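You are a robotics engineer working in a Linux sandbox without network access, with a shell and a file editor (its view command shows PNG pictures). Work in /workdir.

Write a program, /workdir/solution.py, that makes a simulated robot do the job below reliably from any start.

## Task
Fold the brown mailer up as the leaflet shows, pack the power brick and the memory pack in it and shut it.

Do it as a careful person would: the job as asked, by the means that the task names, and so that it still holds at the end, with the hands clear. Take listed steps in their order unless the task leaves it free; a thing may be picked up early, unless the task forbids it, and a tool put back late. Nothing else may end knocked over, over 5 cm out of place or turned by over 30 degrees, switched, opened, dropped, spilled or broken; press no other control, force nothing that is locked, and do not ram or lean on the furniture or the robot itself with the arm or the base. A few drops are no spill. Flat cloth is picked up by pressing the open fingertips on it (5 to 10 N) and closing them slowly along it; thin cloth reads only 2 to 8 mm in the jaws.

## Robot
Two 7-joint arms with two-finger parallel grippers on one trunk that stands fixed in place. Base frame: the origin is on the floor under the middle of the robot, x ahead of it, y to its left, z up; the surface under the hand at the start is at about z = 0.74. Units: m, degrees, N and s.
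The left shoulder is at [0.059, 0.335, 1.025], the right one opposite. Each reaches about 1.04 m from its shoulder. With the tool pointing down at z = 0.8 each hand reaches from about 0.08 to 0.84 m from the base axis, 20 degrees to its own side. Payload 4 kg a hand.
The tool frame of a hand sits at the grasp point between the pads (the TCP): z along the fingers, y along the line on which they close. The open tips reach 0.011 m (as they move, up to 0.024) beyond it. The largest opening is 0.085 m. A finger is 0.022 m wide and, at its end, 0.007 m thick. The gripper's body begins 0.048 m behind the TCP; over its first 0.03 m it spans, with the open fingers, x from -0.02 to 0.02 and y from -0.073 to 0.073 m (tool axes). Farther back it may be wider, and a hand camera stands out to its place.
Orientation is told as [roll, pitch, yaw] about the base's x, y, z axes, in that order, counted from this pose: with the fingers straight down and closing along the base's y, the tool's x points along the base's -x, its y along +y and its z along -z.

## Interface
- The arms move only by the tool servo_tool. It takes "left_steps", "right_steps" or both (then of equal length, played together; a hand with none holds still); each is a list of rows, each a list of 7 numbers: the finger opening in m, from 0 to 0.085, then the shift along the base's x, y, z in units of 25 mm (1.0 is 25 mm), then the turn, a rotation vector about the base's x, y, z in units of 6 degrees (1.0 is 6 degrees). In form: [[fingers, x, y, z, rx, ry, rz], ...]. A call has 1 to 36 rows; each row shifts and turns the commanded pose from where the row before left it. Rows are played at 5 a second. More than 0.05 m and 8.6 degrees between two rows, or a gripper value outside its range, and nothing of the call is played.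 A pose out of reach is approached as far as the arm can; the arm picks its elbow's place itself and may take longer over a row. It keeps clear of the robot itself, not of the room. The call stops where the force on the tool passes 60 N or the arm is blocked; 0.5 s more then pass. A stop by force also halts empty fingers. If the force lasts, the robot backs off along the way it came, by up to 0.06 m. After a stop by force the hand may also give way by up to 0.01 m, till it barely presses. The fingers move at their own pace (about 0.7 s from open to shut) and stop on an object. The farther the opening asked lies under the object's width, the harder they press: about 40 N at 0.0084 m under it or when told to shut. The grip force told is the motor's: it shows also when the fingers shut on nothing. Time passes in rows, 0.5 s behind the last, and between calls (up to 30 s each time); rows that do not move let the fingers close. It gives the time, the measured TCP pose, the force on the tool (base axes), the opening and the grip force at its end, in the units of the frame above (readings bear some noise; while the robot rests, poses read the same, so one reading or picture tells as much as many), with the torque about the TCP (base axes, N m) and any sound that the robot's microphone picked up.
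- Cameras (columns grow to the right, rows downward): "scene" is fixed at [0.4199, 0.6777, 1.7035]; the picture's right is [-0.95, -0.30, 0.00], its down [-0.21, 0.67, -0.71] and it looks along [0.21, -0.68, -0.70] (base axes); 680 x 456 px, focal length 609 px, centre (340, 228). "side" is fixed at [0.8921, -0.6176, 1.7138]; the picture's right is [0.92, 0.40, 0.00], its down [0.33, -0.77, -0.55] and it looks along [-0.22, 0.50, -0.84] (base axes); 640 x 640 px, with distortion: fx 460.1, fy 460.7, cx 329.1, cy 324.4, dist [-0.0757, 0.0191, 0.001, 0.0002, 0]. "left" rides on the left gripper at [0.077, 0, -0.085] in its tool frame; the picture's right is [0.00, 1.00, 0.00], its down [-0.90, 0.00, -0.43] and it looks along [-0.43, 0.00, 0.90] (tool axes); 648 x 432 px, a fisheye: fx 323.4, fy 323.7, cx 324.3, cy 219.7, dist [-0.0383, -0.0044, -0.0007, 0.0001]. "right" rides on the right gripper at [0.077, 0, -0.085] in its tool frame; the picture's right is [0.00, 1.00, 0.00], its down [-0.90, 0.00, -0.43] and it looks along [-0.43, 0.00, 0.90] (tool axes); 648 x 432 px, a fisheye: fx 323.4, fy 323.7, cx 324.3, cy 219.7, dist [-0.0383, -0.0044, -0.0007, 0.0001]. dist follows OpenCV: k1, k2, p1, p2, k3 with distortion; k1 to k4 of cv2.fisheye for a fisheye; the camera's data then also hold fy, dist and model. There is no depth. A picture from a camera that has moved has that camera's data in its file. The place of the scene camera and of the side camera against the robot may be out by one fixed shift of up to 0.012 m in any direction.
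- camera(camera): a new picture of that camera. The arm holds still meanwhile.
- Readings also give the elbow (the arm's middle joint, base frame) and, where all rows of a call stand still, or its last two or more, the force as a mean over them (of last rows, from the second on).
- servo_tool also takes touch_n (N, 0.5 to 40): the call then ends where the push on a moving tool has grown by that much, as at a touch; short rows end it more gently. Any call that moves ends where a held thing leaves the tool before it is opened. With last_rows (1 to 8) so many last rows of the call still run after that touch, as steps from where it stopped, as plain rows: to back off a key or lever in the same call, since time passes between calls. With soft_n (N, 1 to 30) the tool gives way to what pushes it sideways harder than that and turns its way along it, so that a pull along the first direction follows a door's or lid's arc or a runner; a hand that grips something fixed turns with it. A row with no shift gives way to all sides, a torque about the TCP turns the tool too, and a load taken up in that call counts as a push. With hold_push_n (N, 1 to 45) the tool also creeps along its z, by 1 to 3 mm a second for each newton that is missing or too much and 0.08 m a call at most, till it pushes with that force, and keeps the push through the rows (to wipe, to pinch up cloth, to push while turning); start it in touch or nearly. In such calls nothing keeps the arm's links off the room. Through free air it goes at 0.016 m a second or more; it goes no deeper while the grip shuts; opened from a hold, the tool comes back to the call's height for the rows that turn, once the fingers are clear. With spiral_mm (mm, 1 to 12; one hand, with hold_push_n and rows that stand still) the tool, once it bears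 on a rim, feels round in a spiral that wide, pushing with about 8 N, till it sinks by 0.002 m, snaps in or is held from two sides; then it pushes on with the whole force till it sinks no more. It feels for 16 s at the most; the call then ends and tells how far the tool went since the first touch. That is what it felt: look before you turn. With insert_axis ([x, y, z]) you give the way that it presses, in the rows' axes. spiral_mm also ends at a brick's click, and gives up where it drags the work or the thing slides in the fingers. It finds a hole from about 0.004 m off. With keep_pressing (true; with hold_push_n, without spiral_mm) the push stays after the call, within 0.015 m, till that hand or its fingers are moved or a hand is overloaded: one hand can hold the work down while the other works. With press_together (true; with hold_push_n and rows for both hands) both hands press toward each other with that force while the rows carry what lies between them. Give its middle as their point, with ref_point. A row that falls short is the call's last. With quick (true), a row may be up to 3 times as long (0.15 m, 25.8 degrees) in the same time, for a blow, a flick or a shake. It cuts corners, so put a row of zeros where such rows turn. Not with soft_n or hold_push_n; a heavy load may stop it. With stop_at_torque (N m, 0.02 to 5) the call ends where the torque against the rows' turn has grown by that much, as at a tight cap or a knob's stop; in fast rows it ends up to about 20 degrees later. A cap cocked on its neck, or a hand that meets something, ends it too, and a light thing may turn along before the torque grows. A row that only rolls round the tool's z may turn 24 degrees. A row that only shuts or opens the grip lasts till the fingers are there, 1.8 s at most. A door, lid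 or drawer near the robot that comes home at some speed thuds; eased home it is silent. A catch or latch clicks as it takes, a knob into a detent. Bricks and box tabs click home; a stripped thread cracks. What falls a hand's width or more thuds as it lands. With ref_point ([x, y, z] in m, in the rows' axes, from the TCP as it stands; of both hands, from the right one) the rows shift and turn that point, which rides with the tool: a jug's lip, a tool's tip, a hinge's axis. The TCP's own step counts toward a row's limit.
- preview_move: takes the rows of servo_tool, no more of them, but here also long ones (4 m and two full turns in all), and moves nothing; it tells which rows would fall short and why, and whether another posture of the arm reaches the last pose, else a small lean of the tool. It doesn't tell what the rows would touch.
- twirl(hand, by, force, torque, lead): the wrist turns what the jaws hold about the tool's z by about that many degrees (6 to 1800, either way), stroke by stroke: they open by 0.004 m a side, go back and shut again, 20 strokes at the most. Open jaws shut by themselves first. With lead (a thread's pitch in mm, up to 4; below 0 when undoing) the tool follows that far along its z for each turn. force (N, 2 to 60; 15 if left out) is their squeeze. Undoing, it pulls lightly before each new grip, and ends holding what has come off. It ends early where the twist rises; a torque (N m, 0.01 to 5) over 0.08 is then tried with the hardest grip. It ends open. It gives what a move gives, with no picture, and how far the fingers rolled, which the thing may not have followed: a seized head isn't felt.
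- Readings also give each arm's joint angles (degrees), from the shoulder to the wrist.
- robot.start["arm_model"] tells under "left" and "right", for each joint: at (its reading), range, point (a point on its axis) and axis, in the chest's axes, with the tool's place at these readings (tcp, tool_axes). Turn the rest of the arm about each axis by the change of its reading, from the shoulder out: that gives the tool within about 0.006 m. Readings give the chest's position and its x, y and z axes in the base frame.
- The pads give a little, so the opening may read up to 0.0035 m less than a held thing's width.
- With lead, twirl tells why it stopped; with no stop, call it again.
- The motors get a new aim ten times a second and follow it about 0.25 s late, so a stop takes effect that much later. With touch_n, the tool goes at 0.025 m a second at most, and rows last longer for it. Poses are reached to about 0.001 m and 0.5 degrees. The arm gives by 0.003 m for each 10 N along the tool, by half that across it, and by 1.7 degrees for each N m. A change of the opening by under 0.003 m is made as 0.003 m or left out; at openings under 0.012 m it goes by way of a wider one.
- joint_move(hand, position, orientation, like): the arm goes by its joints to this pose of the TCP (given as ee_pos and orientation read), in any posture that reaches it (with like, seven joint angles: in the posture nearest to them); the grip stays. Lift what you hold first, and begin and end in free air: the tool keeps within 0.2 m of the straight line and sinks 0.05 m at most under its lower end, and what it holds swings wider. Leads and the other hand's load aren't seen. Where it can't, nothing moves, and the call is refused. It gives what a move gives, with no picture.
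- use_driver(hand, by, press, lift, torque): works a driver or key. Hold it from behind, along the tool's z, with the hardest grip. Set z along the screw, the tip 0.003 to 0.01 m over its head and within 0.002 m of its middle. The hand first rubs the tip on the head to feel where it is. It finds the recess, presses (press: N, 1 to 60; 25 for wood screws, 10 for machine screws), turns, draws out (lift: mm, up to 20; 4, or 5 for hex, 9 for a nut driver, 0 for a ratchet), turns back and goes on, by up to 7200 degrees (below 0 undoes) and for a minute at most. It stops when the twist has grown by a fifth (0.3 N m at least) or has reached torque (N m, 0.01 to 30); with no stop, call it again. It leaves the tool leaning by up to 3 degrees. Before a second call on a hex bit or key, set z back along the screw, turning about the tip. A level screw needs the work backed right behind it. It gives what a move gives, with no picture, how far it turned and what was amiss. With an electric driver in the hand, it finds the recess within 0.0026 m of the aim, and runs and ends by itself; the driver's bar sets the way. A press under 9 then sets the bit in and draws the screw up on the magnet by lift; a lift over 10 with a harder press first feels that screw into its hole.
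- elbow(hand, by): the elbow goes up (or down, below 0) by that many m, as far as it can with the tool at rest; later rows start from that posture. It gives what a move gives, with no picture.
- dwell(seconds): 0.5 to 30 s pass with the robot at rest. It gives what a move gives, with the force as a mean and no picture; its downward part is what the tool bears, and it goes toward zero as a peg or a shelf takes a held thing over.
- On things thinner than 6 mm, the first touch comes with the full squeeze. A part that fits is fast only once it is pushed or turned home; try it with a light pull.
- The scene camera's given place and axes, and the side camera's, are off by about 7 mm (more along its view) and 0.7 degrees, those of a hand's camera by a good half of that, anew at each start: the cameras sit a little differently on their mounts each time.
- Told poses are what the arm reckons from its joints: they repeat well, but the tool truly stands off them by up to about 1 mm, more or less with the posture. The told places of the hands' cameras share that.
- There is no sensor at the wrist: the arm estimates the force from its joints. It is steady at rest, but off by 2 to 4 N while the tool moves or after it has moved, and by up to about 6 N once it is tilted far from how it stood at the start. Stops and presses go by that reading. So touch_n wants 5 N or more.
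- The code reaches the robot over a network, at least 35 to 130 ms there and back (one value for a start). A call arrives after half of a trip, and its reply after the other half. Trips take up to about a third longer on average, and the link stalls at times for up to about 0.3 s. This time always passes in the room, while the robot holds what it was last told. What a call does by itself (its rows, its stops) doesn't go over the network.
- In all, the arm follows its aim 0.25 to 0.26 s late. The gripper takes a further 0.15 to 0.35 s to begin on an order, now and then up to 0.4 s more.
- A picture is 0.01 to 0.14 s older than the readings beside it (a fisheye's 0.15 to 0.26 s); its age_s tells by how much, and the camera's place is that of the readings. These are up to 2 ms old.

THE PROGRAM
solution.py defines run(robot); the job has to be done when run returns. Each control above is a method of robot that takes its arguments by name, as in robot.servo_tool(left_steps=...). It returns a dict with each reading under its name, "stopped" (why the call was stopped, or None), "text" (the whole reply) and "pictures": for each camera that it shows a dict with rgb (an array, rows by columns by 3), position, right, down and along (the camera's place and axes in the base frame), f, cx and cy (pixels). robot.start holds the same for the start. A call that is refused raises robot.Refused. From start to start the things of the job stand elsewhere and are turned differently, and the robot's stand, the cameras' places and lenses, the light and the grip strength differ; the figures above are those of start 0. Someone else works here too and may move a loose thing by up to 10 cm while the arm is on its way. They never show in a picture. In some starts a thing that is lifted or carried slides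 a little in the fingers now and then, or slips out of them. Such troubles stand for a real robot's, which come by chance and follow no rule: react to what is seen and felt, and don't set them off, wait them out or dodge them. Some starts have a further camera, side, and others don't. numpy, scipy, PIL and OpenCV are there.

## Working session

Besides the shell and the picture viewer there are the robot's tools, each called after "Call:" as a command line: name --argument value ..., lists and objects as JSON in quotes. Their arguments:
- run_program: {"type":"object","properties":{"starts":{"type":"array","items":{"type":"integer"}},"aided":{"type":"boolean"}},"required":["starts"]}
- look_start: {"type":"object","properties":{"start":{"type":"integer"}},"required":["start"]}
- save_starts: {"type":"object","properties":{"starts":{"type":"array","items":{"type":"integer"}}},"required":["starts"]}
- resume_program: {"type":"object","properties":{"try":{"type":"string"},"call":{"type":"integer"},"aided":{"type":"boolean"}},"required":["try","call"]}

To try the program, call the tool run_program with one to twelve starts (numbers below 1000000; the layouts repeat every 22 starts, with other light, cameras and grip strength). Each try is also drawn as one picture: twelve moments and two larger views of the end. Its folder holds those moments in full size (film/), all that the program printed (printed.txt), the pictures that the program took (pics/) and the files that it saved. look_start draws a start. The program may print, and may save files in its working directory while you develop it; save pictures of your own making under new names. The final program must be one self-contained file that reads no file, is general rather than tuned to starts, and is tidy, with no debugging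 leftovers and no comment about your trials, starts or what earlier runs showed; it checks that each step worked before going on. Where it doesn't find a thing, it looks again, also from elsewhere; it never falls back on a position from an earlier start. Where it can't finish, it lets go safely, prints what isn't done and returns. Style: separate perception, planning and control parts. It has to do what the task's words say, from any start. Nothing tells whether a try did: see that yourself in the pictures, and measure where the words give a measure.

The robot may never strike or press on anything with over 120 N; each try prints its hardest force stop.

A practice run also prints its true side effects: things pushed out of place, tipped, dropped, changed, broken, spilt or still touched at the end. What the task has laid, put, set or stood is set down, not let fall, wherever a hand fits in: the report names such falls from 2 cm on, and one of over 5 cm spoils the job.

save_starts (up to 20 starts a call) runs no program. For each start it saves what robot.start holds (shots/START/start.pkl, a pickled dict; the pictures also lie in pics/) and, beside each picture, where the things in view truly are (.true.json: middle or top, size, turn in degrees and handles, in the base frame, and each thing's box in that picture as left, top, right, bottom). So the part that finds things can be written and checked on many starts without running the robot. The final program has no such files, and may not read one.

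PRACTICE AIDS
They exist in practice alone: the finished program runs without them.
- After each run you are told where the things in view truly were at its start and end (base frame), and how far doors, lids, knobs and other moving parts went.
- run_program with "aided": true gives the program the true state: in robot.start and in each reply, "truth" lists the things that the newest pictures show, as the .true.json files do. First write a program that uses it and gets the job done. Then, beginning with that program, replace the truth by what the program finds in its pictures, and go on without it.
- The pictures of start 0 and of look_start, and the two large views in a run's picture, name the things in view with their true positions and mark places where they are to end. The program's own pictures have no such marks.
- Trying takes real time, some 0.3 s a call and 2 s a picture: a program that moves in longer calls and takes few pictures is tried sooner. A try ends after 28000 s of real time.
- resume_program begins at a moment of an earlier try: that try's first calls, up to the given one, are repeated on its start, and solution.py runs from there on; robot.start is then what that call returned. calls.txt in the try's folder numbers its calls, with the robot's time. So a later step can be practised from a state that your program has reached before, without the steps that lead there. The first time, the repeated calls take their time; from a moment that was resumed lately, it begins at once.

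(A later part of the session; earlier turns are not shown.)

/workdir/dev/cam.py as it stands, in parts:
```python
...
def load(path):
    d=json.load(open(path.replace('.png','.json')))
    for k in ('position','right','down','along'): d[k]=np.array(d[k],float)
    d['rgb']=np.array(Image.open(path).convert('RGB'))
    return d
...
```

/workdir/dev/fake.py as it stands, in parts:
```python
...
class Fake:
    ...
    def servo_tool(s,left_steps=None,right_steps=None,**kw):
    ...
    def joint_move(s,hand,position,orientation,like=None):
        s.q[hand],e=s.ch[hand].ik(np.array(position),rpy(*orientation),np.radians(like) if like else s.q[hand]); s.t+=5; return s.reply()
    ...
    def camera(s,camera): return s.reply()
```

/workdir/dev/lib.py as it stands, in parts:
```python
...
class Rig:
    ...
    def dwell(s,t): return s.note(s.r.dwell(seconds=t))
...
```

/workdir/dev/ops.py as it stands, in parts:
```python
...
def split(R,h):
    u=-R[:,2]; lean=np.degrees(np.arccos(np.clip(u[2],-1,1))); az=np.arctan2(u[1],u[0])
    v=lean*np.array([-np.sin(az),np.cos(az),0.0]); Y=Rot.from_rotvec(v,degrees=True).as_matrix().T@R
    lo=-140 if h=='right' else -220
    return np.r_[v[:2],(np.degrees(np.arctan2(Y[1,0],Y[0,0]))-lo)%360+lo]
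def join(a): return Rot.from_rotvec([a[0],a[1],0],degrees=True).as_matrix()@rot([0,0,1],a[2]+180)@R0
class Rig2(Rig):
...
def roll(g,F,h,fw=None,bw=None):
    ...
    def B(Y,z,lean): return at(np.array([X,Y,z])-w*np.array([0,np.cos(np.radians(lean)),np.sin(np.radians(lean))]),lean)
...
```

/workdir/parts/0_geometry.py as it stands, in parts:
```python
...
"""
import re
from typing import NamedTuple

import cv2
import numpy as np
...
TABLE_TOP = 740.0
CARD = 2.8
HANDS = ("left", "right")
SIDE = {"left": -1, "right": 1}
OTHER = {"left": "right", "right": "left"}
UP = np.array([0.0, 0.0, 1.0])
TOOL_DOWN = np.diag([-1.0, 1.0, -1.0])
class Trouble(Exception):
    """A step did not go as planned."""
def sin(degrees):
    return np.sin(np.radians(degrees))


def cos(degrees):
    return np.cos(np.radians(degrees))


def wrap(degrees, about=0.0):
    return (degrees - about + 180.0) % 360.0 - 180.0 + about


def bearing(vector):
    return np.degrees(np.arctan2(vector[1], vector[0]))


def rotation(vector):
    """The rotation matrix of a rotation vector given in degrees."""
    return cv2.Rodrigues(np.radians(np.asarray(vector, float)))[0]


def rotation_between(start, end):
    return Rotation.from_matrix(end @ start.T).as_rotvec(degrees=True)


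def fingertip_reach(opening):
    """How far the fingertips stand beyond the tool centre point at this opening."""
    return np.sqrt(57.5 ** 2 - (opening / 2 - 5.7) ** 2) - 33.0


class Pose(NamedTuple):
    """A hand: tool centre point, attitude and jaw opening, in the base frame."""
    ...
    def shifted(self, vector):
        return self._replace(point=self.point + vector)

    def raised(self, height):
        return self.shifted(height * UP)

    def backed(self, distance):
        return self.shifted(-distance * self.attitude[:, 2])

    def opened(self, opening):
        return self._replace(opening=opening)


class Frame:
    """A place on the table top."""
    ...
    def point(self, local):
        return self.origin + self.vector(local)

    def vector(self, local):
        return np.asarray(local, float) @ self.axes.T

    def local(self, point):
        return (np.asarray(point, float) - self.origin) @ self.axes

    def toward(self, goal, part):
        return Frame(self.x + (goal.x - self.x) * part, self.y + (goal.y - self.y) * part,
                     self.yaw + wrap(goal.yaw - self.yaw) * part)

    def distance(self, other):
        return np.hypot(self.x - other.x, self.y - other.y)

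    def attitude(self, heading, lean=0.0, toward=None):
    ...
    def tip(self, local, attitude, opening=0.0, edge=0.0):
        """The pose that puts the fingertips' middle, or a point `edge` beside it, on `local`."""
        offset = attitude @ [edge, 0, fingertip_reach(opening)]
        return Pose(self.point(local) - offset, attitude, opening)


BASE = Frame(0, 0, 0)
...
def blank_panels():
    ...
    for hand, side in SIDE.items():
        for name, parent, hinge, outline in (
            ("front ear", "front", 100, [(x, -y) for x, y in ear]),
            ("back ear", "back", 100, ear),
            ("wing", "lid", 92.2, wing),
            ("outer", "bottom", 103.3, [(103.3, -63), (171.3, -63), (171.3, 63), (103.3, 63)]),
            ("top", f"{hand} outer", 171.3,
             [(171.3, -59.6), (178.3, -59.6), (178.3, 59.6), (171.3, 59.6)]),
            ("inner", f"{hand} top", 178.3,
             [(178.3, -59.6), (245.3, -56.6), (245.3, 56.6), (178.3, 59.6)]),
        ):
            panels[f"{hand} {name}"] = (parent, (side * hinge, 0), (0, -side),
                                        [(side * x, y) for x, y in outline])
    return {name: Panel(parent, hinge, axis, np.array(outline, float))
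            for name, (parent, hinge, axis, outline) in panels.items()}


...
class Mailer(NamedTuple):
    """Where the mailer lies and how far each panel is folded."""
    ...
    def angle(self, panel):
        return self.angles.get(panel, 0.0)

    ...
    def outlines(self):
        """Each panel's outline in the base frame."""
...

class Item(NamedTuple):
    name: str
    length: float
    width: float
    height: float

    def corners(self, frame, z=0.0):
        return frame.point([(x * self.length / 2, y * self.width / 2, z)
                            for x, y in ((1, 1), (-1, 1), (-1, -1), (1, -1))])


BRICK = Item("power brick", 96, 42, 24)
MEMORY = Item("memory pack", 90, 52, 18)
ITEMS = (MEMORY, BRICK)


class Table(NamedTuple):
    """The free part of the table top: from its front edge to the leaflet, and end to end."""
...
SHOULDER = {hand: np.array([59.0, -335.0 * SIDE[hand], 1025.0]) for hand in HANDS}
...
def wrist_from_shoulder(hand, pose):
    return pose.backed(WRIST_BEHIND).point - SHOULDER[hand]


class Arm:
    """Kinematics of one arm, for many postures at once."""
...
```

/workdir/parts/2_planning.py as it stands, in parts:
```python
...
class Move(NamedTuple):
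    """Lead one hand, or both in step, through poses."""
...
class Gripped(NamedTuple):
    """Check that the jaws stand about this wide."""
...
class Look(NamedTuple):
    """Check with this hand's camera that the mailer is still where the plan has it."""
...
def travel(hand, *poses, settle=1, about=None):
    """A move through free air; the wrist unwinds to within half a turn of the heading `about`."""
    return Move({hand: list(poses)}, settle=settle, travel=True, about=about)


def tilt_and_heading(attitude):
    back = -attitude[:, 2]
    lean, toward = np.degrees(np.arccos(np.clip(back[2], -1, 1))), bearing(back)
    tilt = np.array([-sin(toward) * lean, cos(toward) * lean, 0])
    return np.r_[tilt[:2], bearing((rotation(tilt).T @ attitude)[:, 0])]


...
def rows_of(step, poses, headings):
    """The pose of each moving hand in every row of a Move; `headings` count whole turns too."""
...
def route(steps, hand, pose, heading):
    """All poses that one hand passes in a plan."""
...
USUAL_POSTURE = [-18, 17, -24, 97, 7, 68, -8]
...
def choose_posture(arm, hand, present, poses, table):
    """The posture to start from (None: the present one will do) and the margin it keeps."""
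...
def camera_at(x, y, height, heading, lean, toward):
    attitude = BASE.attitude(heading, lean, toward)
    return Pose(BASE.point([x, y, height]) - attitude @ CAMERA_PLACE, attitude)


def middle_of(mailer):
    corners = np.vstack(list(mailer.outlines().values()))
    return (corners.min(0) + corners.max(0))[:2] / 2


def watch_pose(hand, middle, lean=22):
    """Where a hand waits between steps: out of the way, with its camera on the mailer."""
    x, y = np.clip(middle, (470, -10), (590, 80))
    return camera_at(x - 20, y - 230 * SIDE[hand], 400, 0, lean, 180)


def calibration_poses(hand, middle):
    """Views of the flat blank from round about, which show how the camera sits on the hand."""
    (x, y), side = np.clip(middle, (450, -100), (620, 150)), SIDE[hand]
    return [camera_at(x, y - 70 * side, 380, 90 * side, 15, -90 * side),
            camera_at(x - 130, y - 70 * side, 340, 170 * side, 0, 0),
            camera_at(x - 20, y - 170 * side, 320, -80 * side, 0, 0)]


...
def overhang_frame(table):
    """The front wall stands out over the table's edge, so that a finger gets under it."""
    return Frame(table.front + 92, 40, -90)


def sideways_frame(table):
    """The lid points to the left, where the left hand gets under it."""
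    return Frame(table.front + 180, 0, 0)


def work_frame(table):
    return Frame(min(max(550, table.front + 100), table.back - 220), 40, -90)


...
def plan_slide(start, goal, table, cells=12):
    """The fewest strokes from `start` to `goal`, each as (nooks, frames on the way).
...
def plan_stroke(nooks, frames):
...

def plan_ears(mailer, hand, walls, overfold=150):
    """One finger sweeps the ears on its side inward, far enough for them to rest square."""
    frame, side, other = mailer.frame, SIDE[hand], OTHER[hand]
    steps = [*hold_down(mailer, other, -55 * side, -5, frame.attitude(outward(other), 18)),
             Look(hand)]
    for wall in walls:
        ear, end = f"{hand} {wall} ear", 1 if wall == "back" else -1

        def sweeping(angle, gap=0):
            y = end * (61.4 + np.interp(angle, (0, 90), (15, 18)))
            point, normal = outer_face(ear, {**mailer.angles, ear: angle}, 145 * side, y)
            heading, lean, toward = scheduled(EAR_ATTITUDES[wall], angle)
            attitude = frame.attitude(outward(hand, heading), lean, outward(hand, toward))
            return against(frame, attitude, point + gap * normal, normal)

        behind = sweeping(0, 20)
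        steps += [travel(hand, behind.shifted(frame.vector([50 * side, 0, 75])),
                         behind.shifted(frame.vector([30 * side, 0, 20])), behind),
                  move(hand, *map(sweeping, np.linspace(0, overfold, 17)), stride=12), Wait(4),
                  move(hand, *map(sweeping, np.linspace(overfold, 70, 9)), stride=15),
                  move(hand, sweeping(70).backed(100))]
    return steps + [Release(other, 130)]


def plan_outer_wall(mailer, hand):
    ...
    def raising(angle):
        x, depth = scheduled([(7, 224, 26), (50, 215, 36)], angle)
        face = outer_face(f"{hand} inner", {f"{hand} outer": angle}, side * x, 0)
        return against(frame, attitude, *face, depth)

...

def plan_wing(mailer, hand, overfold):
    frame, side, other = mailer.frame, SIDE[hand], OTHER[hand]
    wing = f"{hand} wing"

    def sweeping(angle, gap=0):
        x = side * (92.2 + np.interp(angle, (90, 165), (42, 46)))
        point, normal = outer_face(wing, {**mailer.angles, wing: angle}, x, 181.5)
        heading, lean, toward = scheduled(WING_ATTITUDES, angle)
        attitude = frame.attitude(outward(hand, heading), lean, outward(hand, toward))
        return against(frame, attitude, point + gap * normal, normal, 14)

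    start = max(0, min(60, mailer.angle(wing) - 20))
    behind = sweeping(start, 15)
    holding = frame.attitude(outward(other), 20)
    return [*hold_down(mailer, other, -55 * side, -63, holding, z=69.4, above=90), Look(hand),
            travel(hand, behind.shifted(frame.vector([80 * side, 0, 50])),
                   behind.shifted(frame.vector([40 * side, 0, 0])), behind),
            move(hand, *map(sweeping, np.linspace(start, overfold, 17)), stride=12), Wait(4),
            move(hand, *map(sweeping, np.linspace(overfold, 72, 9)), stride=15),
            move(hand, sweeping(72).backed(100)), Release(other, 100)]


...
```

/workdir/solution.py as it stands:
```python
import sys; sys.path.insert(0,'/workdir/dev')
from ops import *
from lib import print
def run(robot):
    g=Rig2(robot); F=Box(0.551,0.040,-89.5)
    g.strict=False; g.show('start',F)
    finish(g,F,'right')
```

```bash
cd /workdir && python - <<'E'
import re
p='parts/0_geometry.py'; s=open(p).read()
s=s.replace('''class Item(NamedTuple):
    name: str
    length: float
    width: float
    height: float

    def corners(self, frame, z=0.0):
        return frame.point([(x * self.length / 2, y * self.width / 2, z)
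                            for x, y in ((1, 1), (-1, 1), (-1, -1), (1, -1))])
''','''class Item(NamedTuple):
    """A thing to be packed; `frame` is where it was last seen."""

    name: str
    length: float
    width: float
    height: float
    frame: Frame = None

    def at(self, frame):
        return self._replace(frame=frame)

    def corners(self, z=0.0):
        return self.frame.point([(x * self.length / 2, y * self.width / 2, z)
                                 for x, y in ((1, 1), (-1, 1), (-1, -1), (1, -1))])
''')
open(p,'w').write(s)
E
cat > parts/3_items.py <<'E'


# ======================================================================================
# Planning: the things to be packed
# ======================================================================================

class FreeRoom:
    """Distances on the table top from a set of outlines."""

    CELL, CORNER, SHAPE = 5.0, np.array([0.0, -900.0]), (260, 360)

    def __init__(self, outlines):
        free = np.ones(self.SHAPE, np.uint8)
        for outline in outlines:
            cv2.fillPoly(free, [np.rint(self.cells(outline)[:, ::-1]).astype(np.int32)], 0)
        self.distances = self.CELL * ndimage.distance_transform_edt(free)

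    def cells(self, points):
        return (np.asarray(points)[:, :2] - self.CORNER) / self.CELL

    def at(self, points):
        return ndimage.map_coordinates(self.distances, self.cells(points).T, order=1, mode="nearest")

    def around(self, item):
        corners = item.corners()
        return self.at(np.linspace(corners, np.roll(corners, 1, 0), 8).reshape(-1, 3)).min()


def folding_ground(slide_frames, table):
    """Outlines of all that the mailer and the low hands will pass over."""
    edge, sideways, work = overhang_frame(table), sideways_frame(table), work_frame(table)
    parts = np.linspace(0, 1, 9)
    places = [Mailer(frame, {}) for frame in slide_frames]
    places += [Mailer(edge.toward(sideways, part), {"front": 70}) for part in parts]
    places += [Mailer(sideways.toward(work, part), {"front": 70, "back": 60}) for part in parts]
    return [outline for mailer in places for outline in mailer.outlines().values()] + [
        sideways.point([(-15, 280, 0), (95, 280, 0), (95, 500, 0), (-15, 500, 0)]),
        work.point([(-450, -55, 0), (450, -55, 0), (450, 55, 0), (-450, 55, 0)])]


def hand_for(item):
    return "left" if item.frame.y > 40 else "right"


def azimuth(hand, frame):
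    return bearing(frame.origin - SHOULDER[hand])


def parking_place(item, room, table):
    """The nearest free place, with the item turned so that it is easily taken for packing."""
    hand = hand_for(item)
    spots = np.mgrid[table.front + 70:table.back - 60:10,
                     table.right + 150:table.left - 75:10].reshape(2, -1).T
    reach = np.linalg.norm(spots - SHOULDER[hand][:2], axis=1)
    cost = (np.linalg.norm(spots - item.frame.origin[:2], axis=1)
            + 20 * np.maximum(0, 95 - room.at(spots))
            + 10 * np.maximum(0, np.abs(reach - 520) - 140))
    spot = Frame(*spots[np.argmin(cost)], 0)
    place = Frame(spot.x, spot.y, azimuth(hand, spot) + 135 * SIDE[hand])
    if room.around(item.at(place)) < 10:
        raise Trouble(f"there is no room to lay the {item.name} aside")
    return place


def item_grip(item, heading, lean, support=0.0):
    """Jaws shut across the item; the wrist leans along it, to the camera's side if positive."""
    height = support + 4.6 + 11 * sin(abs(lean))
    pose = item.frame.tip((0, 0, height), item.frame.attitude(heading, lean), item.width)
    return pose.opened(item.width - 9)


def pick_up(item, hand, grip, lift):
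    wide = grip.opened(80)
    return [travel(hand, wide.raised(230), wide.raised(110), settle=2,
                   about=azimuth(hand, item.frame)), Look(hand),
            move(hand, wide, stride=25), move(hand, grip, settle=4),
            Gripped(hand, item.width - 5, item.width + 5), move(hand, grip.raised(lift), stride=25)]


def set_down(item, hand, grip, play):
    loose = grip.opened(item.width + play)
    return [move(hand, grip.raised(10), stride=20), move(hand, grip, stride=5, settle=1),
            move(hand, loose, settle=4), move(hand, loose.backed(130), stride=25)]


def plan_parking(item, place, heading, lean, flip):
    hand = hand_for(item)
    grip = item_grip(item.at(place), flip, lean)
    return [*pick_up(item, hand, item_grip(item, heading, lean), 40),
            travel(hand, grip.raised(40), about=azimuth(hand, place)),
            *set_down(item, hand, grip, 25)]


def plan_drawing_near(item, lean):
    """A fingertip behind an item that lies too far away to be gripped pulls it closer."""
    hand = hand_for(item)
    frame = Frame(item.frame.x, item.frame.y, azimuth(hand, item.frame))
    behind = frame.local(item.corners())[:, 0].max() + 8 + item.height * sin(lean) / cos(lean)
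    attitude = frame.attitude(90 * SIDE[hand], lean, 180)

    def at(x, z):
        return frame.tip((x, 0, z), attitude)

    return [travel(hand, at(behind - 120, 200), at(behind - 60, 110), settle=2), Look(hand),
            move(hand, at(behind, 50), at(behind, 9), stride=20),
            move(hand, at(behind - 150, 9), stride=10),
            move(hand, at(behind - 140, 9), at(behind - 140, 130))]


def plan_packing(item, mailer, x, heading, lean):
    """Lay the item in the box `x` from its middle, coming in sideways under the lid's wings."""
    hand, frame = hand_for(item), mailer.frame
    place = Frame(*frame.point((x, 4, 0))[:2], frame.yaw)
    grip = item_grip(item.at(place), 270, lean, CARD)
    taken = item_grip(item, heading, lean)
    here = frame.local(item.frame.origin)
    beside = taken.shifted(frame.vector([SIDE[hand] * max(0, 300 - abs(here[0])), 0, 0]))
    lift = 40 if abs(here[0]) > 300 else 110

    def over(sideways, forward, z):
        return grip.shifted(frame.vector([sideways, -forward, z]))

    return [*pick_up(item, hand, taken, lift), move(hand, beside.raised(lift)),
            travel(hand, over(300 * SIDE[hand] - x, 40, lift), over(230 * SIDE[hand] - x, 40, 100),
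                   over(0, 40, 100), over(0, 4, 72)),
            *set_down(item, hand, grip, 7)]


def plan_nudge(item, mailer, x):
    """A finger shifts an item in the box toward the right wall, to `x`."""
    frame, hand = mailer.frame, "right"
    start = frame.local(item.corners())[:, 0].min() - 16

    def at(x, y, z):
        return frame.tip((x, y, z), frame.attitude(270, 12))

    end = x - item.width / 2 - 7
    return [travel(hand, at(230, -40, 150), at(start, -30, 130), at(start, 4, 80)),
            move(hand, at(start, 4, 10), stride=25), move(hand, at(end, 4, 10), stride=10),
            move(hand, at(end - 5, 4, 10), at(end - 5, -30, 130))]
E
cat > parts/4_control.py <<'E'


# ======================================================================================
# Control
# ======================================================================================

HOLDING_FORCE = 25.0
MOST_ROWS = 36


class Arms:
    """Plays steps on the robot and keeps track of where each hand is told to be."""

    def __init__(self, robot):
        self.robot, self.reading = robot, robot.start
        chest = np.array(robot.start["chest position"]), np.array(robot.start["chest axes"])
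        self.models = {hand: Arm(robot.start["arm_model"][hand], *chest) for hand in HANDS}
        self.aims = {hand: self.measured(hand) for hand in HANDS}
        self.grips, self.preloads, self.sounds = {}, {}, ""

    def measured(self, hand):
        turn = Rotation.from_euler("xyz", self.reading[f"{hand}_orientation"], degrees=True)
        return Pose(1000 * np.array(self.reading[f"{hand}_ee_pos"]), turn.as_matrix() @ TOOL_DOWN,
                    1000 * self.reading[f"{hand}_gripper_width"])

    def force(self, hand):
        return np.array(self.reading[f"{hand}_contact_force"])

    def posture(self, hand):
        return np.array(self.reading[f"{hand}_joint angles"])

    def heading(self, hand):
        """The hand's heading, with the whole turns that its wrist has made."""
        aim = self.aims[hand]
        wound = bearing(wrist_from_shoulder(hand, aim)) + SIDE[hand] * self.posture(hand)[6]
        return wrap(tilt_and_heading(aim.attitude)[2], wound)

    def anchor(self, hand):
        """Count further moves from where the hand really is."""
        self.aims[hand] = self.measured(hand).opened(self.aims[hand].opening)

    def picture(self, camera):
        return self.robot.camera(camera=camera)["pictures"][camera]

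    def play(self, step):
        if isinstance(step, Move):
            self.move(step)
        elif isinstance(step, Press):
            self.press(*step)
        elif isinstance(step, Release):
            self.release(*step)
        elif isinstance(step, Gripped):
            self.grips[step.hand] = step
            self.check_grips()
        else:
            self.reading = self.robot.dwell(seconds=step.seconds)

    def move(self, step, interruptions=12):
        rows, _ = rows_of(step, self.aims, {hand: self.heading(hand) for hand in HANDS})
        count = len(next(iter(rows.values())))
        rows = {hand: poses + poses[-1:] * step.settle for hand, poses in rows.items()}
        for first in range(0, count + step.settle, MOST_ROWS):
            played = self.servo({hand: poses[first:first + MOST_ROWS] for hand, poses in rows.items()})
            if played is not None:
                if not interruptions:
                    raise Trouble("the move keeps being cut short")
                rest = {hand: poses[min(first + played, count - 1):count] for hand, poses in rows.items()}
                self.move(step._replace(paths=rest, travel=False), interruptions - 1)
                break
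        for hand in rows if step.travel else ():
            self.anchor(hand)

    def servo(self, rows):
        """Play one call; if it ends early but may go on, tell how many rows are done."""
        steps = {}
        for hand, poses in rows.items():
            steps[f"{hand}_steps"] = [
                [float(np.clip(pose.opening, 0, 85)) / 1000,
                 *((pose.point - last.point) / 25).tolist(),
                 *(rotation_between(last.attitude, pose.attitude) / 6).tolist()]
                for last, pose in zip([self.aims[hand]] + poses, poses)]
            if poses[-1].opening != self.aims[hand].opening:
                self.grips.pop(hand, None)
        self.reading = self.robot.servo_tool(**steps)
        self.aims.update({hand: poses[-1] for hand, poses in rows.items()})
        text, stopped = self.reading["text"], self.reading["stopped"]
        self.sounds += str(self.reading.get("heard", ""))
        shortfalls = [1000 * float(metres) for metres in re.findall(r"short by ([\d.]+) m", text)]
        for hand in HANDS if stopped else rows if shortfalls else ():
            self.anchor(hand)
        self.check_grips()
        if max(shortfalls, default=0) > 6:
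            raise Trouble("a pose is out of reach")
        if not stopped:
            return None
        if "held thing left" not in stopped:
            raise Trouble(stopped)
        for hand, preload in self.preloads.items():
            self.move(move(hand, self.aims[hand].shifted(preload), stride=8, settle=1))
        row = re.search(r"stopped in row (\d+)", text)
        return int(row.group(1)) - 1 if row else len(next(iter(rows.values())))

    def check_grips(self):
        for hand, least, most in list(self.grips.values()):
            if not least <= self.measured(hand).opening <= most:
                del self.grips[hand]
                raise Trouble(f"the {hand} hand does not hold what it should")

    def press(self, hand, pose):
        idle, aim = self.force(hand), pose.raised(-8)
        self.move(move(hand, aim, stride=6, settle=2))
        for _ in range(2):
            push = self.force(hand) - idle
            aim = aim.shifted(np.r_[push[:2] / 2, (push[2] - HOLDING_FORCE) / 1.6])
            self.move(move(hand, aim, stride=5, settle=2))
            if abs(self.measured(hand).point[2] - pose.point[2]) > 8:
                raise Trouble(f"the {hand} hand did not land on the card")
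        self.preloads[hand] = aim.point - self.measured(hand).point

    def release(self, hand, height):
        self.preloads.pop(hand, None)
        pose = self.measured(hand).opened(self.aims[hand].opening)
        self.move(move(hand, pose.raised(3), pose.raised(20), stride=10))
        self.move(move(hand, pose.raised(height), stride=30))

    def take_posture(self, hand, posture):
        aim = self.aims[hand]
        angles = Rotation.from_matrix(aim.attitude @ TOOL_DOWN).as_euler("xyz", degrees=True)
        self.reading = self.robot.joint_move(
            hand=hand, position=(aim.point / 1000).tolist(), orientation=angles.tolist(),
            like=np.asarray(posture, float).tolist())
        self.anchor(hand)

    def withdraw(self):
        """Let go of whatever is held and draw both hands back, the holding one last."""
        holding, self.grips, self.preloads = list(self.preloads), {}, {}
        for hand in sorted(HANDS, key=holding.__contains__):
            pose = self.measured(hand)
            if pose.point[2] < TABLE_TOP + 290:
                gripping = pose.opening > self.aims[hand].opening + 1.5
                pose = pose.opened(pose.opening + 12 * gripping)
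                self.move(move(hand, pose, settle=3))
                self.move(move(hand, pose.backed(90), stride=20))
E
cat > parts/5_job.py <<'E'


# ======================================================================================
# The job
# ======================================================================================

TRIES = 3
WALLS = ("back", "front")


class Job:
    """The leaflet's steps in order; each is planned from a fresh look and checked afterward."""

    def __init__(self, robot):
        self.refused = robot.Refused
        self.arms, self.eyes = Arms(robot), Eyes()
        self.table, self.mailer, self.items = None, None, {}

    def stages(self):
        return [("finding the blank and the two things", self.survey),
                ("sliding the blank to the table's edge", self.slide_blank),
                ("raising the front wall", self.raise_front),
                ("raising the back wall", self.raise_back),
                ("folding the ears in", self.fold_ears),
                ("rolling the side walls over the ears", self.roll_side_walls),
                ("packing the two things", self.pack),
                ("folding the lid's wings", self.fold_wings),
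                ("shutting the lid", self.shut)]

    # ---- looking

    def watch_poses(self):
        middle = middle_of(self.mailer) if self.mailer else (540, 20)
        return {hand: watch_pose(hand, middle) for hand in HANDS}

    def rest(self):
        for hand, pose in self.watch_poses().items():
            self.arms.play(travel(hand, *way_out(hand, self.arms.aims[hand], self.mailer), pose,
                                  settle=2))

    def views(self, hands=HANDS):
        return [self.eyes.view(hand, self.arms.picture(hand)) for hand in hands]

    def views_from(self, hand, poses):
        """Pictures from each of the poses in turn."""
        for pose in poses:
            self.arms.play(travel(hand, pose, settle=2))
            yield from self.views([hand])

    def survey(self):
        self.arms.play(Move({hand: [pose] for hand, pose in self.watch_poses().items()},
                            settle=2, travel=True))
        for hand in HANDS:
            self.arms.take_posture(hand, USUAL_POSTURE)
        views = self.views()
        middle = middle_of(self.eyes.find_blank(views))
        for hand in HANDS:
            views += self.views_from(hand, [*search_poses(hand), *calibration_poses(hand, middle)])
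            self.arms.play(travel(hand, self.watch_poses()[hand]))
        self.mailer = self.eyes.calibrate(views)
        self.table = self.eyes.find_table(views)
        for item in ITEMS:
            self.find(item, views)

    def look(self, expected=None):
        """Find the mailer anew; `expected` holds the angles of panels that were worked on."""
        self.rest()
        views = self.views()
        self.mailer = self.eyes.find_mailer(views, self.mailer, expected or {})
        return views

    def find(self, item, views):
        found = self.eyes.find_item(views, item, self.mailer)
        for hand in HANDS if found is None else ():
            found = found or self.eyes.find_item(list(self.views_from(hand, search_poses(hand))),
                                                 item, self.mailer)
            self.rest()
        if found is None:
            raise Trouble(f"the {item.name} is not to be seen")
        self.items[item.name] = found
        return found

    # ---- acting

    def postures_for(self, steps):
        """For each hand, the posture to take first (or None) and the margin that it leaves."""
        choices = {}
        for hand in HANDS:
            poses = route(steps, hand, self.arms.aims[hand], self.arms.heading(hand))
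            choices[hand] = choose_posture(self.arms.models[hand], hand, self.arms.posture(hand),
                                           poses, self.table)
        return choices

    def feasible(self, steps):
        return min(margin for _, margin in self.postures_for(steps).values()) > 15

    def carry_out(self, plan, subject, find_again):
        """Play `plan(subject)`; at a Look the rest is planned anew from what is seen."""
        steps = plan(subject)
        try:
            for hand, (posture, _) in self.postures_for(steps).items():
                if posture is not None:
                    self.arms.take_posture(hand, posture)
            for index in range(len(steps)):
                if isinstance(steps[index], Look):
                    steps = plan(find_again(self.views([steps[index].hand])))
                else:
                    self.arms.play(steps[index])
        except (Trouble, self.refused) as trouble:
            print(f"Trying again: {trouble}")
            self.arms.withdraw()

    def work_on_mailer(self, plan, expected=None, goal=None):
        def find_again(views):
            seen = self.eyes.find_mailer(views, self.mailer, {})
            if not seen.frame.near(self.mailer.frame, 8, 4):
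                raise Trouble("the mailer has moved")
            return self.mailer.at(seen.frame)

        self.carry_out(plan, self.mailer, find_again)
        self.mailer = self.mailer.at(goal or self.mailer.frame)
        return self.look(expected)

    def work_on_item(self, item, plans):
        """Carry out the first of the plans that the arms can follow; tell if there was one."""
        def find_again(views):
            seen = self.eyes.find_item(views, item, self.mailer)
            if seen is None or not seen.frame.near(item.frame, 30, 25):
                raise Trouble(f"the {item.name} has moved")
            return seen

        plan = next((plan for plan in plans if self.feasible(plan(item))), None)
        if plan:
            self.carry_out(plan, item, find_again)
            self.find(item, self.look())
        return plan is not None

    def bring(self, goal, distance=30, turn=10):
        for _ in range(TRIES):
            if self.mailer.frame.near(goal, distance, turn):
                return
            self.work_on_mailer(partial(plan_carry, goal=goal), goal=goal)
        if not self.mailer.frame.near(goal, 2 * distance, 2 * turn):
            raise Trouble("the mailer could not be brought into place")

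    def fold(self, plan, expected, least, place=None):
        """Repeat a fold until each panel in `least` stands at that angle or more."""
        for tries in range(TRIES + 1):
            if all(self.mailer.angle(panel) >= angle for panel, angle in least.items()):
                return
            if tries < TRIES:
                (place or partial(self.bring, work_frame(self.table)))()
                self.work_on_mailer(plan, expected)
        raise Trouble(f"the {' and the '.join(least)} did not stay folded")

    # ---- the stages

    def lay_aside(self, item, ground):
        others = [other.corners() for other in self.items.values() if other.name != item.name]
        place = parking_place(item, FreeRoom(ground + others), self.table)
        plans = [partial(plan_parking, place=place, heading=heading, lean=lean, flip=flip)
                 for lean in (0, 18, -18, 32, -32) for heading in (0, 180) for flip in (0, 180)]
        plans += [partial(plan_drawing_near, lean=lean) for lean in (30, 42, 54)]
        if not self.work_on_item(item, plans):
            raise Trouble(f"the {item.name} is out of reach")

    def slide_blank(self):
        goal = overhang_frame(self.table)
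        for _ in range(14):
            arrived = self.mailer.frame.near(goal, 7, 3)
            strokes = [] if arrived else plan_slide(self.mailer.frame, goal, self.table)
            ground = folding_ground([frame for _, frames in strokes for frame in frames], self.table)
            room = FreeRoom(ground)
            in_the_way = [item for item in self.items.values() if room.around(item) < 20]
            if in_the_way:
                self.lay_aside(in_the_way[0], ground)
            elif arrived:
                return
            else:
                nooks, frames = strokes[0]
                views = self.work_on_mailer(lambda _: plan_stroke(nooks, frames), goal=frames[-1])
                for item in ITEMS:
                    self.items[item.name] = (self.eyes.find_item(views, item, self.mailer)
                                             or self.items[item.name])
        raise Trouble("the blank did not get to the table's edge")

    def raise_front(self):
        self.fold(plan_front_wall, {"front": 78}, {"front": 60}, self.slide_blank)

    def raise_back(self):
        self.fold(plan_back_wall, {"back": 72}, {"back": 58},
                  partial(self.bring, sideways_frame(self.table), 20, 6))

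    def fold_ears(self):
        for hand in HANDS[::-1]:
            ears = [f"{hand} {wall} ear" for wall in WALLS]
            self.fold(partial(plan_ears, hand=hand), dict.fromkeys(ears, 86),
                      dict.fromkeys(ears, EAR_SQUARE))

    def roll_side_walls(self):
        for hand in HANDS[::-1]:
            self.fold(partial(plan_outer_wall, hand=hand), {f"{hand} outer": 45},
                      {f"{hand} outer": 30})
        for hand in HANDS[::-1]:
            wall = {f"{hand} outer": 90, f"{hand} top": 93, f"{hand} inner": 86}
            self.fold(partial(plan_inner_wall, hand=hand), {**wall, "front": 90, "back": 90},
                      {panel: angle - 12 for panel, angle in wall.items()})

    def packed(self, item):
        return (np.abs(self.mailer.frame.local(item.corners())[:, :2]) < (101, 66)).all()

    def put_in(self, item, x):
        item = self.find(item, self.look())
        for _ in range(2 * TRIES):
            if self.packed(item):
                return item
            self.bring(work_frame(self.table))
            plans = [partial(plan_packing, mailer=self.mailer, x=x, heading=heading, lean=lean)
                     for lean in (18, 28) for heading in (0, 180)]
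            if not self.work_on_item(item, plans):
                self.lay_aside(item, folding_ground([], self.table))
            item = self.items[item.name]
        raise Trouble(f"the {item.name} did not get into the box")

    def pack(self):
        memory = self.put_in(MEMORY, 16)
        for _ in range(TRIES):
            if self.mailer.frame.local(memory.corners())[:, 0].min() < 17:
                memory = self.find(MEMORY, self.work_on_mailer(partial(plan_nudge, memory, x=49)))
        self.put_in(BRICK, -16)

    def fold_wings(self):
        for hand in HANDS[::-1]:
            self.fold(partial(plan_wing, hand=hand), {f"{hand} wing": 91}, {f"{hand} wing": 84})

    def shut(self):
        self.fold(plan_flap, {"flap": 62}, {"flap": 45})
        self.fold(plan_lid, {"lid": 90, "flap": 90}, {"lid": 84})


def run(robot):
    job = Job(robot)
    stages = job.stages()
    for index, (name, stage) in enumerate(stages):
        try:
            stage()
        except (Trouble, robot.Refused) as trouble:
            print(f"Stopped: {trouble}. Not done: {', '.join(name for name, _ in stages[index:])}.")
            with suppress(Trouble, robot.Refused):
                job.arms.withdraw()
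                job.rest()
            return
    print("The mailer is folded, packed and shut.")
E
python - <<'E'
p='/workdir/parts/0_geometry.py'; s=open(p).read()
s=s.replace("import re\nfrom typing","import re\nfrom contextlib import suppress\nfrom functools import partial\nfrom typing")
s=s.replace('''    def distance(self, other):
        return np.hypot(self.x - other.x, self.y - other.y)
''','''    def near(self, other, distance, turn):
        return (np.hypot(self.x - other.x, self.y - other.y) <= distance
                and abs(wrap(self.yaw - other.yaw)) <= turn)
''')
open(p,'w').write(s)
p='/workdir/parts/2_planning.py'; s=open(p).read()
s=s.replace('''def calibration_poses(hand, middle):''','''def way_out(hand, pose, mailer):
    """Poses that take a low hand clear of the standing lid, on its way to where it waits."""
    if mailer is None or pose.point[2] > TABLE_TOP + 320:
        return []
    x, y, z = mailer.frame.local(pose.point)
    if mailer.angle("back") > 20 and abs(wrap(mailer.frame.yaw + 90)) < 45:
        x = SIDE[hand] * max(SIDE[hand] * x, 230)
    return [pose._replace(point=mailer.frame.point((x, y, max(z, 190))))]


def search_poses(hand):
    """Views of the far and outer parts of the table."""
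    return [camera_at(640, -300 * SIDE[hand], 420, 0, 38, 180)]


def calibration_poses(hand, middle):''')
s=s.replace('''def plan_ears(mailer, hand, walls, overfold=150):''','''EAR_SQUARE = 72


def plan_ears(mailer, hand, overfold=150):''')
s=s.replace('''    for wall in walls:
        ear, end = f"{hand} {wall} ear", 1 if wall == "back" else -1
''','''    for wall, end in (("back", 1), ("front", -1)):
        ear = f"{hand} {wall} ear"
        if mailer.angle(ear) >= EAR_SQUARE:
            continue
''')
s=s.replace("def plan_wing(mailer, hand, overfold):\n    frame, side, other = mailer.frame, SIDE[hand], OTHER[hand]\n    wing = f\"{hand} wing\"\n","def plan_wing(mailer, hand):\n    \"\"\"One finger sweeps a wing of the standing lid inward, far enough for it to rest square.\"\"\"\n    frame, side, other = mailer.frame, SIDE[hand], OTHER[hand]\n    wing = f\"{hand} wing\"\n    overfold = 163 if mailer.angle(wing) < 70 else 167\n")
open(p,'w').write(s)
E
cat > dev/tail.py <<'E'


# ---------------------------------------------------------------- development tail
import os, json, pickle, time, builtins, traceback, inspect
_log = open('log.txt', 'w') if '/runs/' in os.getcwd() else None
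def log(*a): builtins.print(*a, file=_log, flush=True)
def print(*a):
    builtins.print(*a)
    if _log: log('>>>', *a)
TRUE_NAMES = {'front wall': 'front', 'back wall': 'back', 'lid': 'lid', 'tuck flap': 'flap'}
for _h in HANDS:
    TRUE_NAMES.update({f'{_h} front ear': f'{_h} front ear', f'{_h} back ear': f'{_h} back ear', f'{_h} lid wing': f'{_h} wing',
                       f'{_h} outer wall': f'{_h} outer', f'{_h} wall top': f'{_h} top', f'{_h} inner wall': f'{_h} inner'})
def short(n): return ''.join(w[0] for w in n.split()).upper() if ' ' in n else n
def fmt(m): return f"({m.frame.x:.1f},{m.frame.y:.1f},{m.frame.yaw:.1f}) " + ' '.join(f'{short(k)}={v:.0f}' for k, v in m.angles.items() if abs(v) > 1.5)
class Spy:
    """Logs every call and keeps the truth."""
    def __init__(s, robot):
        s.robot, s.Refused, s.n, s.truth, s.last = robot, robot.Refused, 0, {}, robot.start
        start = robot.start
        if 'left_ee_pos' not in start: start = dict(robot.dwell(seconds=0.5))
        if 'arm_model' not in start:
            k = int(os.getcwd().split('start')[-1].split('_')[0].split('/')[0]) if _log else 0
            start = dict(start, arm_model=pickle.load(open(f'/workdir/shots/{k % 22}/start.pkl', 'rb'))['arm_model'])
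        s.start = s.last = start; s.note(start); s.looks = []
    def note(s, r):
        for t in r.get('truth') or []: s.truth[t['name'].replace('brown mailer ', '')] = dict(t, n=s.n)
    def mailer(s):
        m = s.truth['brown mailer']; A = [(0, 0)]; B = [m['centre'][:2]]
        for n, p in {'right outer wall': (103.3, 0), 'front wall': (0, -61.4), 'back wall': (0, 61.4), 'left outer wall': (-103.3, 0)}.items():
            t = s.truth.get(n)
            if t and t['n'] == m['n']: A.append(p); B.append(t['pivot'][:2])
        A = np.array(A, float); B = np.array(B) * 1000; yaw = m['yaw']
        if len(A) >= 4:
            a = A - A.mean(0); b = B - B.mean(0)
            yaw += np.clip(wrap(np.degrees(np.arctan2(np.sum(a[:, 0] * b[:, 1] - a[:, 1] * b[:, 0]), np.sum(a * b))) - yaw), -0.5, 0.5)
        c = B.mean(0) - rotation(UP * yaw)[:2, :2] @ A.mean(0)
        return Mailer(Frame(*c, yaw), {v: s.truth[k]['now'] for k, v in TRUE_NAMES.items() if k in s.truth})
    def __getattr__(s, name):
        f = getattr(s.robot, name)
        def call(**kw):
            try: r = f(**kw)
            except s.Refused as e: log('   REFUSED', name, e); raise
            s.n += 1; s.note(r)
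            if name == 'camera':
                if _log and s.truth:
                    with open('looks.jsonl', 'a') as o: o.write(json.dumps({'n': s.n, 'camera': kw['camera'], 'truth': s.truth, 'hands': {k: v for k, v in s.last.items() if k.split('_', 1)[-1] in ('ee_pos', 'orientation', 'gripper_width', 'joint angles')}}) + '\n')
                return r
            s.last = r; o = f"[{s.n}] {r['t']:.0f}s {name[:5]}"
            M = s.mailer() if 'brown mailer' in s.truth else None
            F = M.frame if M else BASE
            for h in HANDS:
                if h + '_steps' in kw or kw.get('hand') == h:
                    R = Rotation.from_euler('xyz', r[h + '_orientation'], degrees=True).as_matrix() @ TOOL_DOWN
                    p = F.local(np.array(r[h + '_ee_pos']) * 1000 + R[:, 2] * fingertip_reach(r[h + '_gripper_width'] * 1000))
                    o += f" {h[0].upper()}{len(kw.get(h + '_steps', ''))}({p[0]:.0f},{p[1]:.0f},{p[2]:.0f}) f{np.round(np.array(r[h + '_contact_force']) @ F.axes).astype(int).tolist()} g{r[h + '_gripper_width'] * 1000:.0f}".replace(', ', ',')
            if M:
                t = fmt(M) + (f" tilt{s.truth['brown mailer']['tilt']}" if s.truth['brown mailer'].get('tilt') else '')
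                new = [w for w in t.split() if w not in getattr(s, 'words_', None) or []] if 'words_' in s.__dict__ else t.split()
                s.words_ = t.split(); o += ' | ' + ' '.join(new)
            if _log: log(o)
            known = ('mean force', 'still pressing', 'ee_pos', 'orientation', 'contact_force', 'torque', 'gripper_', 'joint angles', 'elbow', 'chest', 't:')
            for l in r['text'].split('\n'):
                if not any(k in l.split(':')[0] + ':' for k in known) and 'allow a turn' not in l and l not in ('taken', ''): log('   !', l[:200])
            return r
        return call
TABLES = json.load(open('/workdir/dev/tables.json')) if os.path.exists('/workdir/dev/tables.json') else {}
class TruthEyes:
    spy = None; layout = 0
    def view(s, hand, picture): return picture
    def find_blank(s, views): return s.spy.mailer()
    calibrate = find_blank
    def find_table(s, views): return Table(*TABLES[str(s.layout)])
    def find_mailer(s, views, mailer, expected):
        m = s.spy.mailer(); log('  look', fmt(m)); return m
    def find_item(s, views, item, mailer):
        t = s.spy.truth[item.name]; yaw = wrap(2 * t['yaw'], 2 * item.frame.yaw if item.frame else 0) / 2
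        log('  item', item.name, t['centre'], t['yaw'], t.get('tilt'))
        return item.at(Frame(t['centre'][0] * 1000, t['centre'][1] * 1000, yaw))
def layout_of_run():
    return int(re.search(r'start(\d+)', os.getcwd()).group(1)) % 22
def logged(job):
    for name in ('carry_out',):
        f = getattr(job, name)
        def g(plan, *a, f=f):
            log('==', getattr(getattr(plan, 'func', plan), '__name__', ''), {k: (round(v.x), round(v.y), round(v.yaw)) if isinstance(v, Frame) else v for k, v in getattr(plan, 'keywords', {}).items() if k != 'mailer'},
                {h: (None if q is None else np.round(q).astype(int).tolist(), round(m)) for h, (q, m) in job.postures_for(plan(a[0])).items()})
            return f(plan, *a)
        setattr(job, name, g)
    return job
def run(robot, layout=None):
    spy = Spy(robot); job = logged(Job(spy)); t0 = time.time()
    if TRUTH:
        job.eyes = TruthEyes(); job.eyes.spy = spy; job.eyes.layout = layout_of_run() if layout is None else layout
    stages = job.stages()
    try:
        if FIRST:
            job.table = job.eyes.find_table(None); job.mailer = spy.mailer(); job.items = {i.name: job.eyes.find_item(None, i, None) for i in ITEMS if i.name in spy.truth}; job.look()
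        for name, stage in stages[FIRST:LAST]:
            log('#####', name, f'real {time.time() - t0:.0f}s'); stage()
        log('##### END', f'real {time.time() - t0:.0f}s', fmt(job.mailer))
    except Exception:
        log(traceback.format_exc()); log('##### FAILED', f'real {time.time() - t0:.0f}s')
    return job
E
cat > dev/build.py <<'E'
import sys,glob
# build.py final | dev [truth 0/1] [first] [last]
src=''.join(open(f).read() for f in sorted(glob.glob('/workdir/parts/*.py')))
a=sys.argv[1:]
if a[0]!='final':
    t,f,l=(list(map(int,a[1:]))+[1,0,9][len(a)-1:])
    src+=f'\nTRUTH,FIRST,LAST={t},{f},{l}\n'+open('/workdir/dev/tail.py').read()
open('/workdir/solution.py' if a[0] in('final','dev') else f'/workdir/dev/{a[0]}.py','w').write(src)
E
cat > parts/1_perception.py <<'E'


class Eyes:
    pass
E
python -c "
import json; json.dump({str(i):[400,880,-650,600] for i in range(22)},open('/workdir/dev/tables.json','w'))"
python dev/build.py dev 1 0 1 && python -c "import solution"
```

```text
(no output)
```

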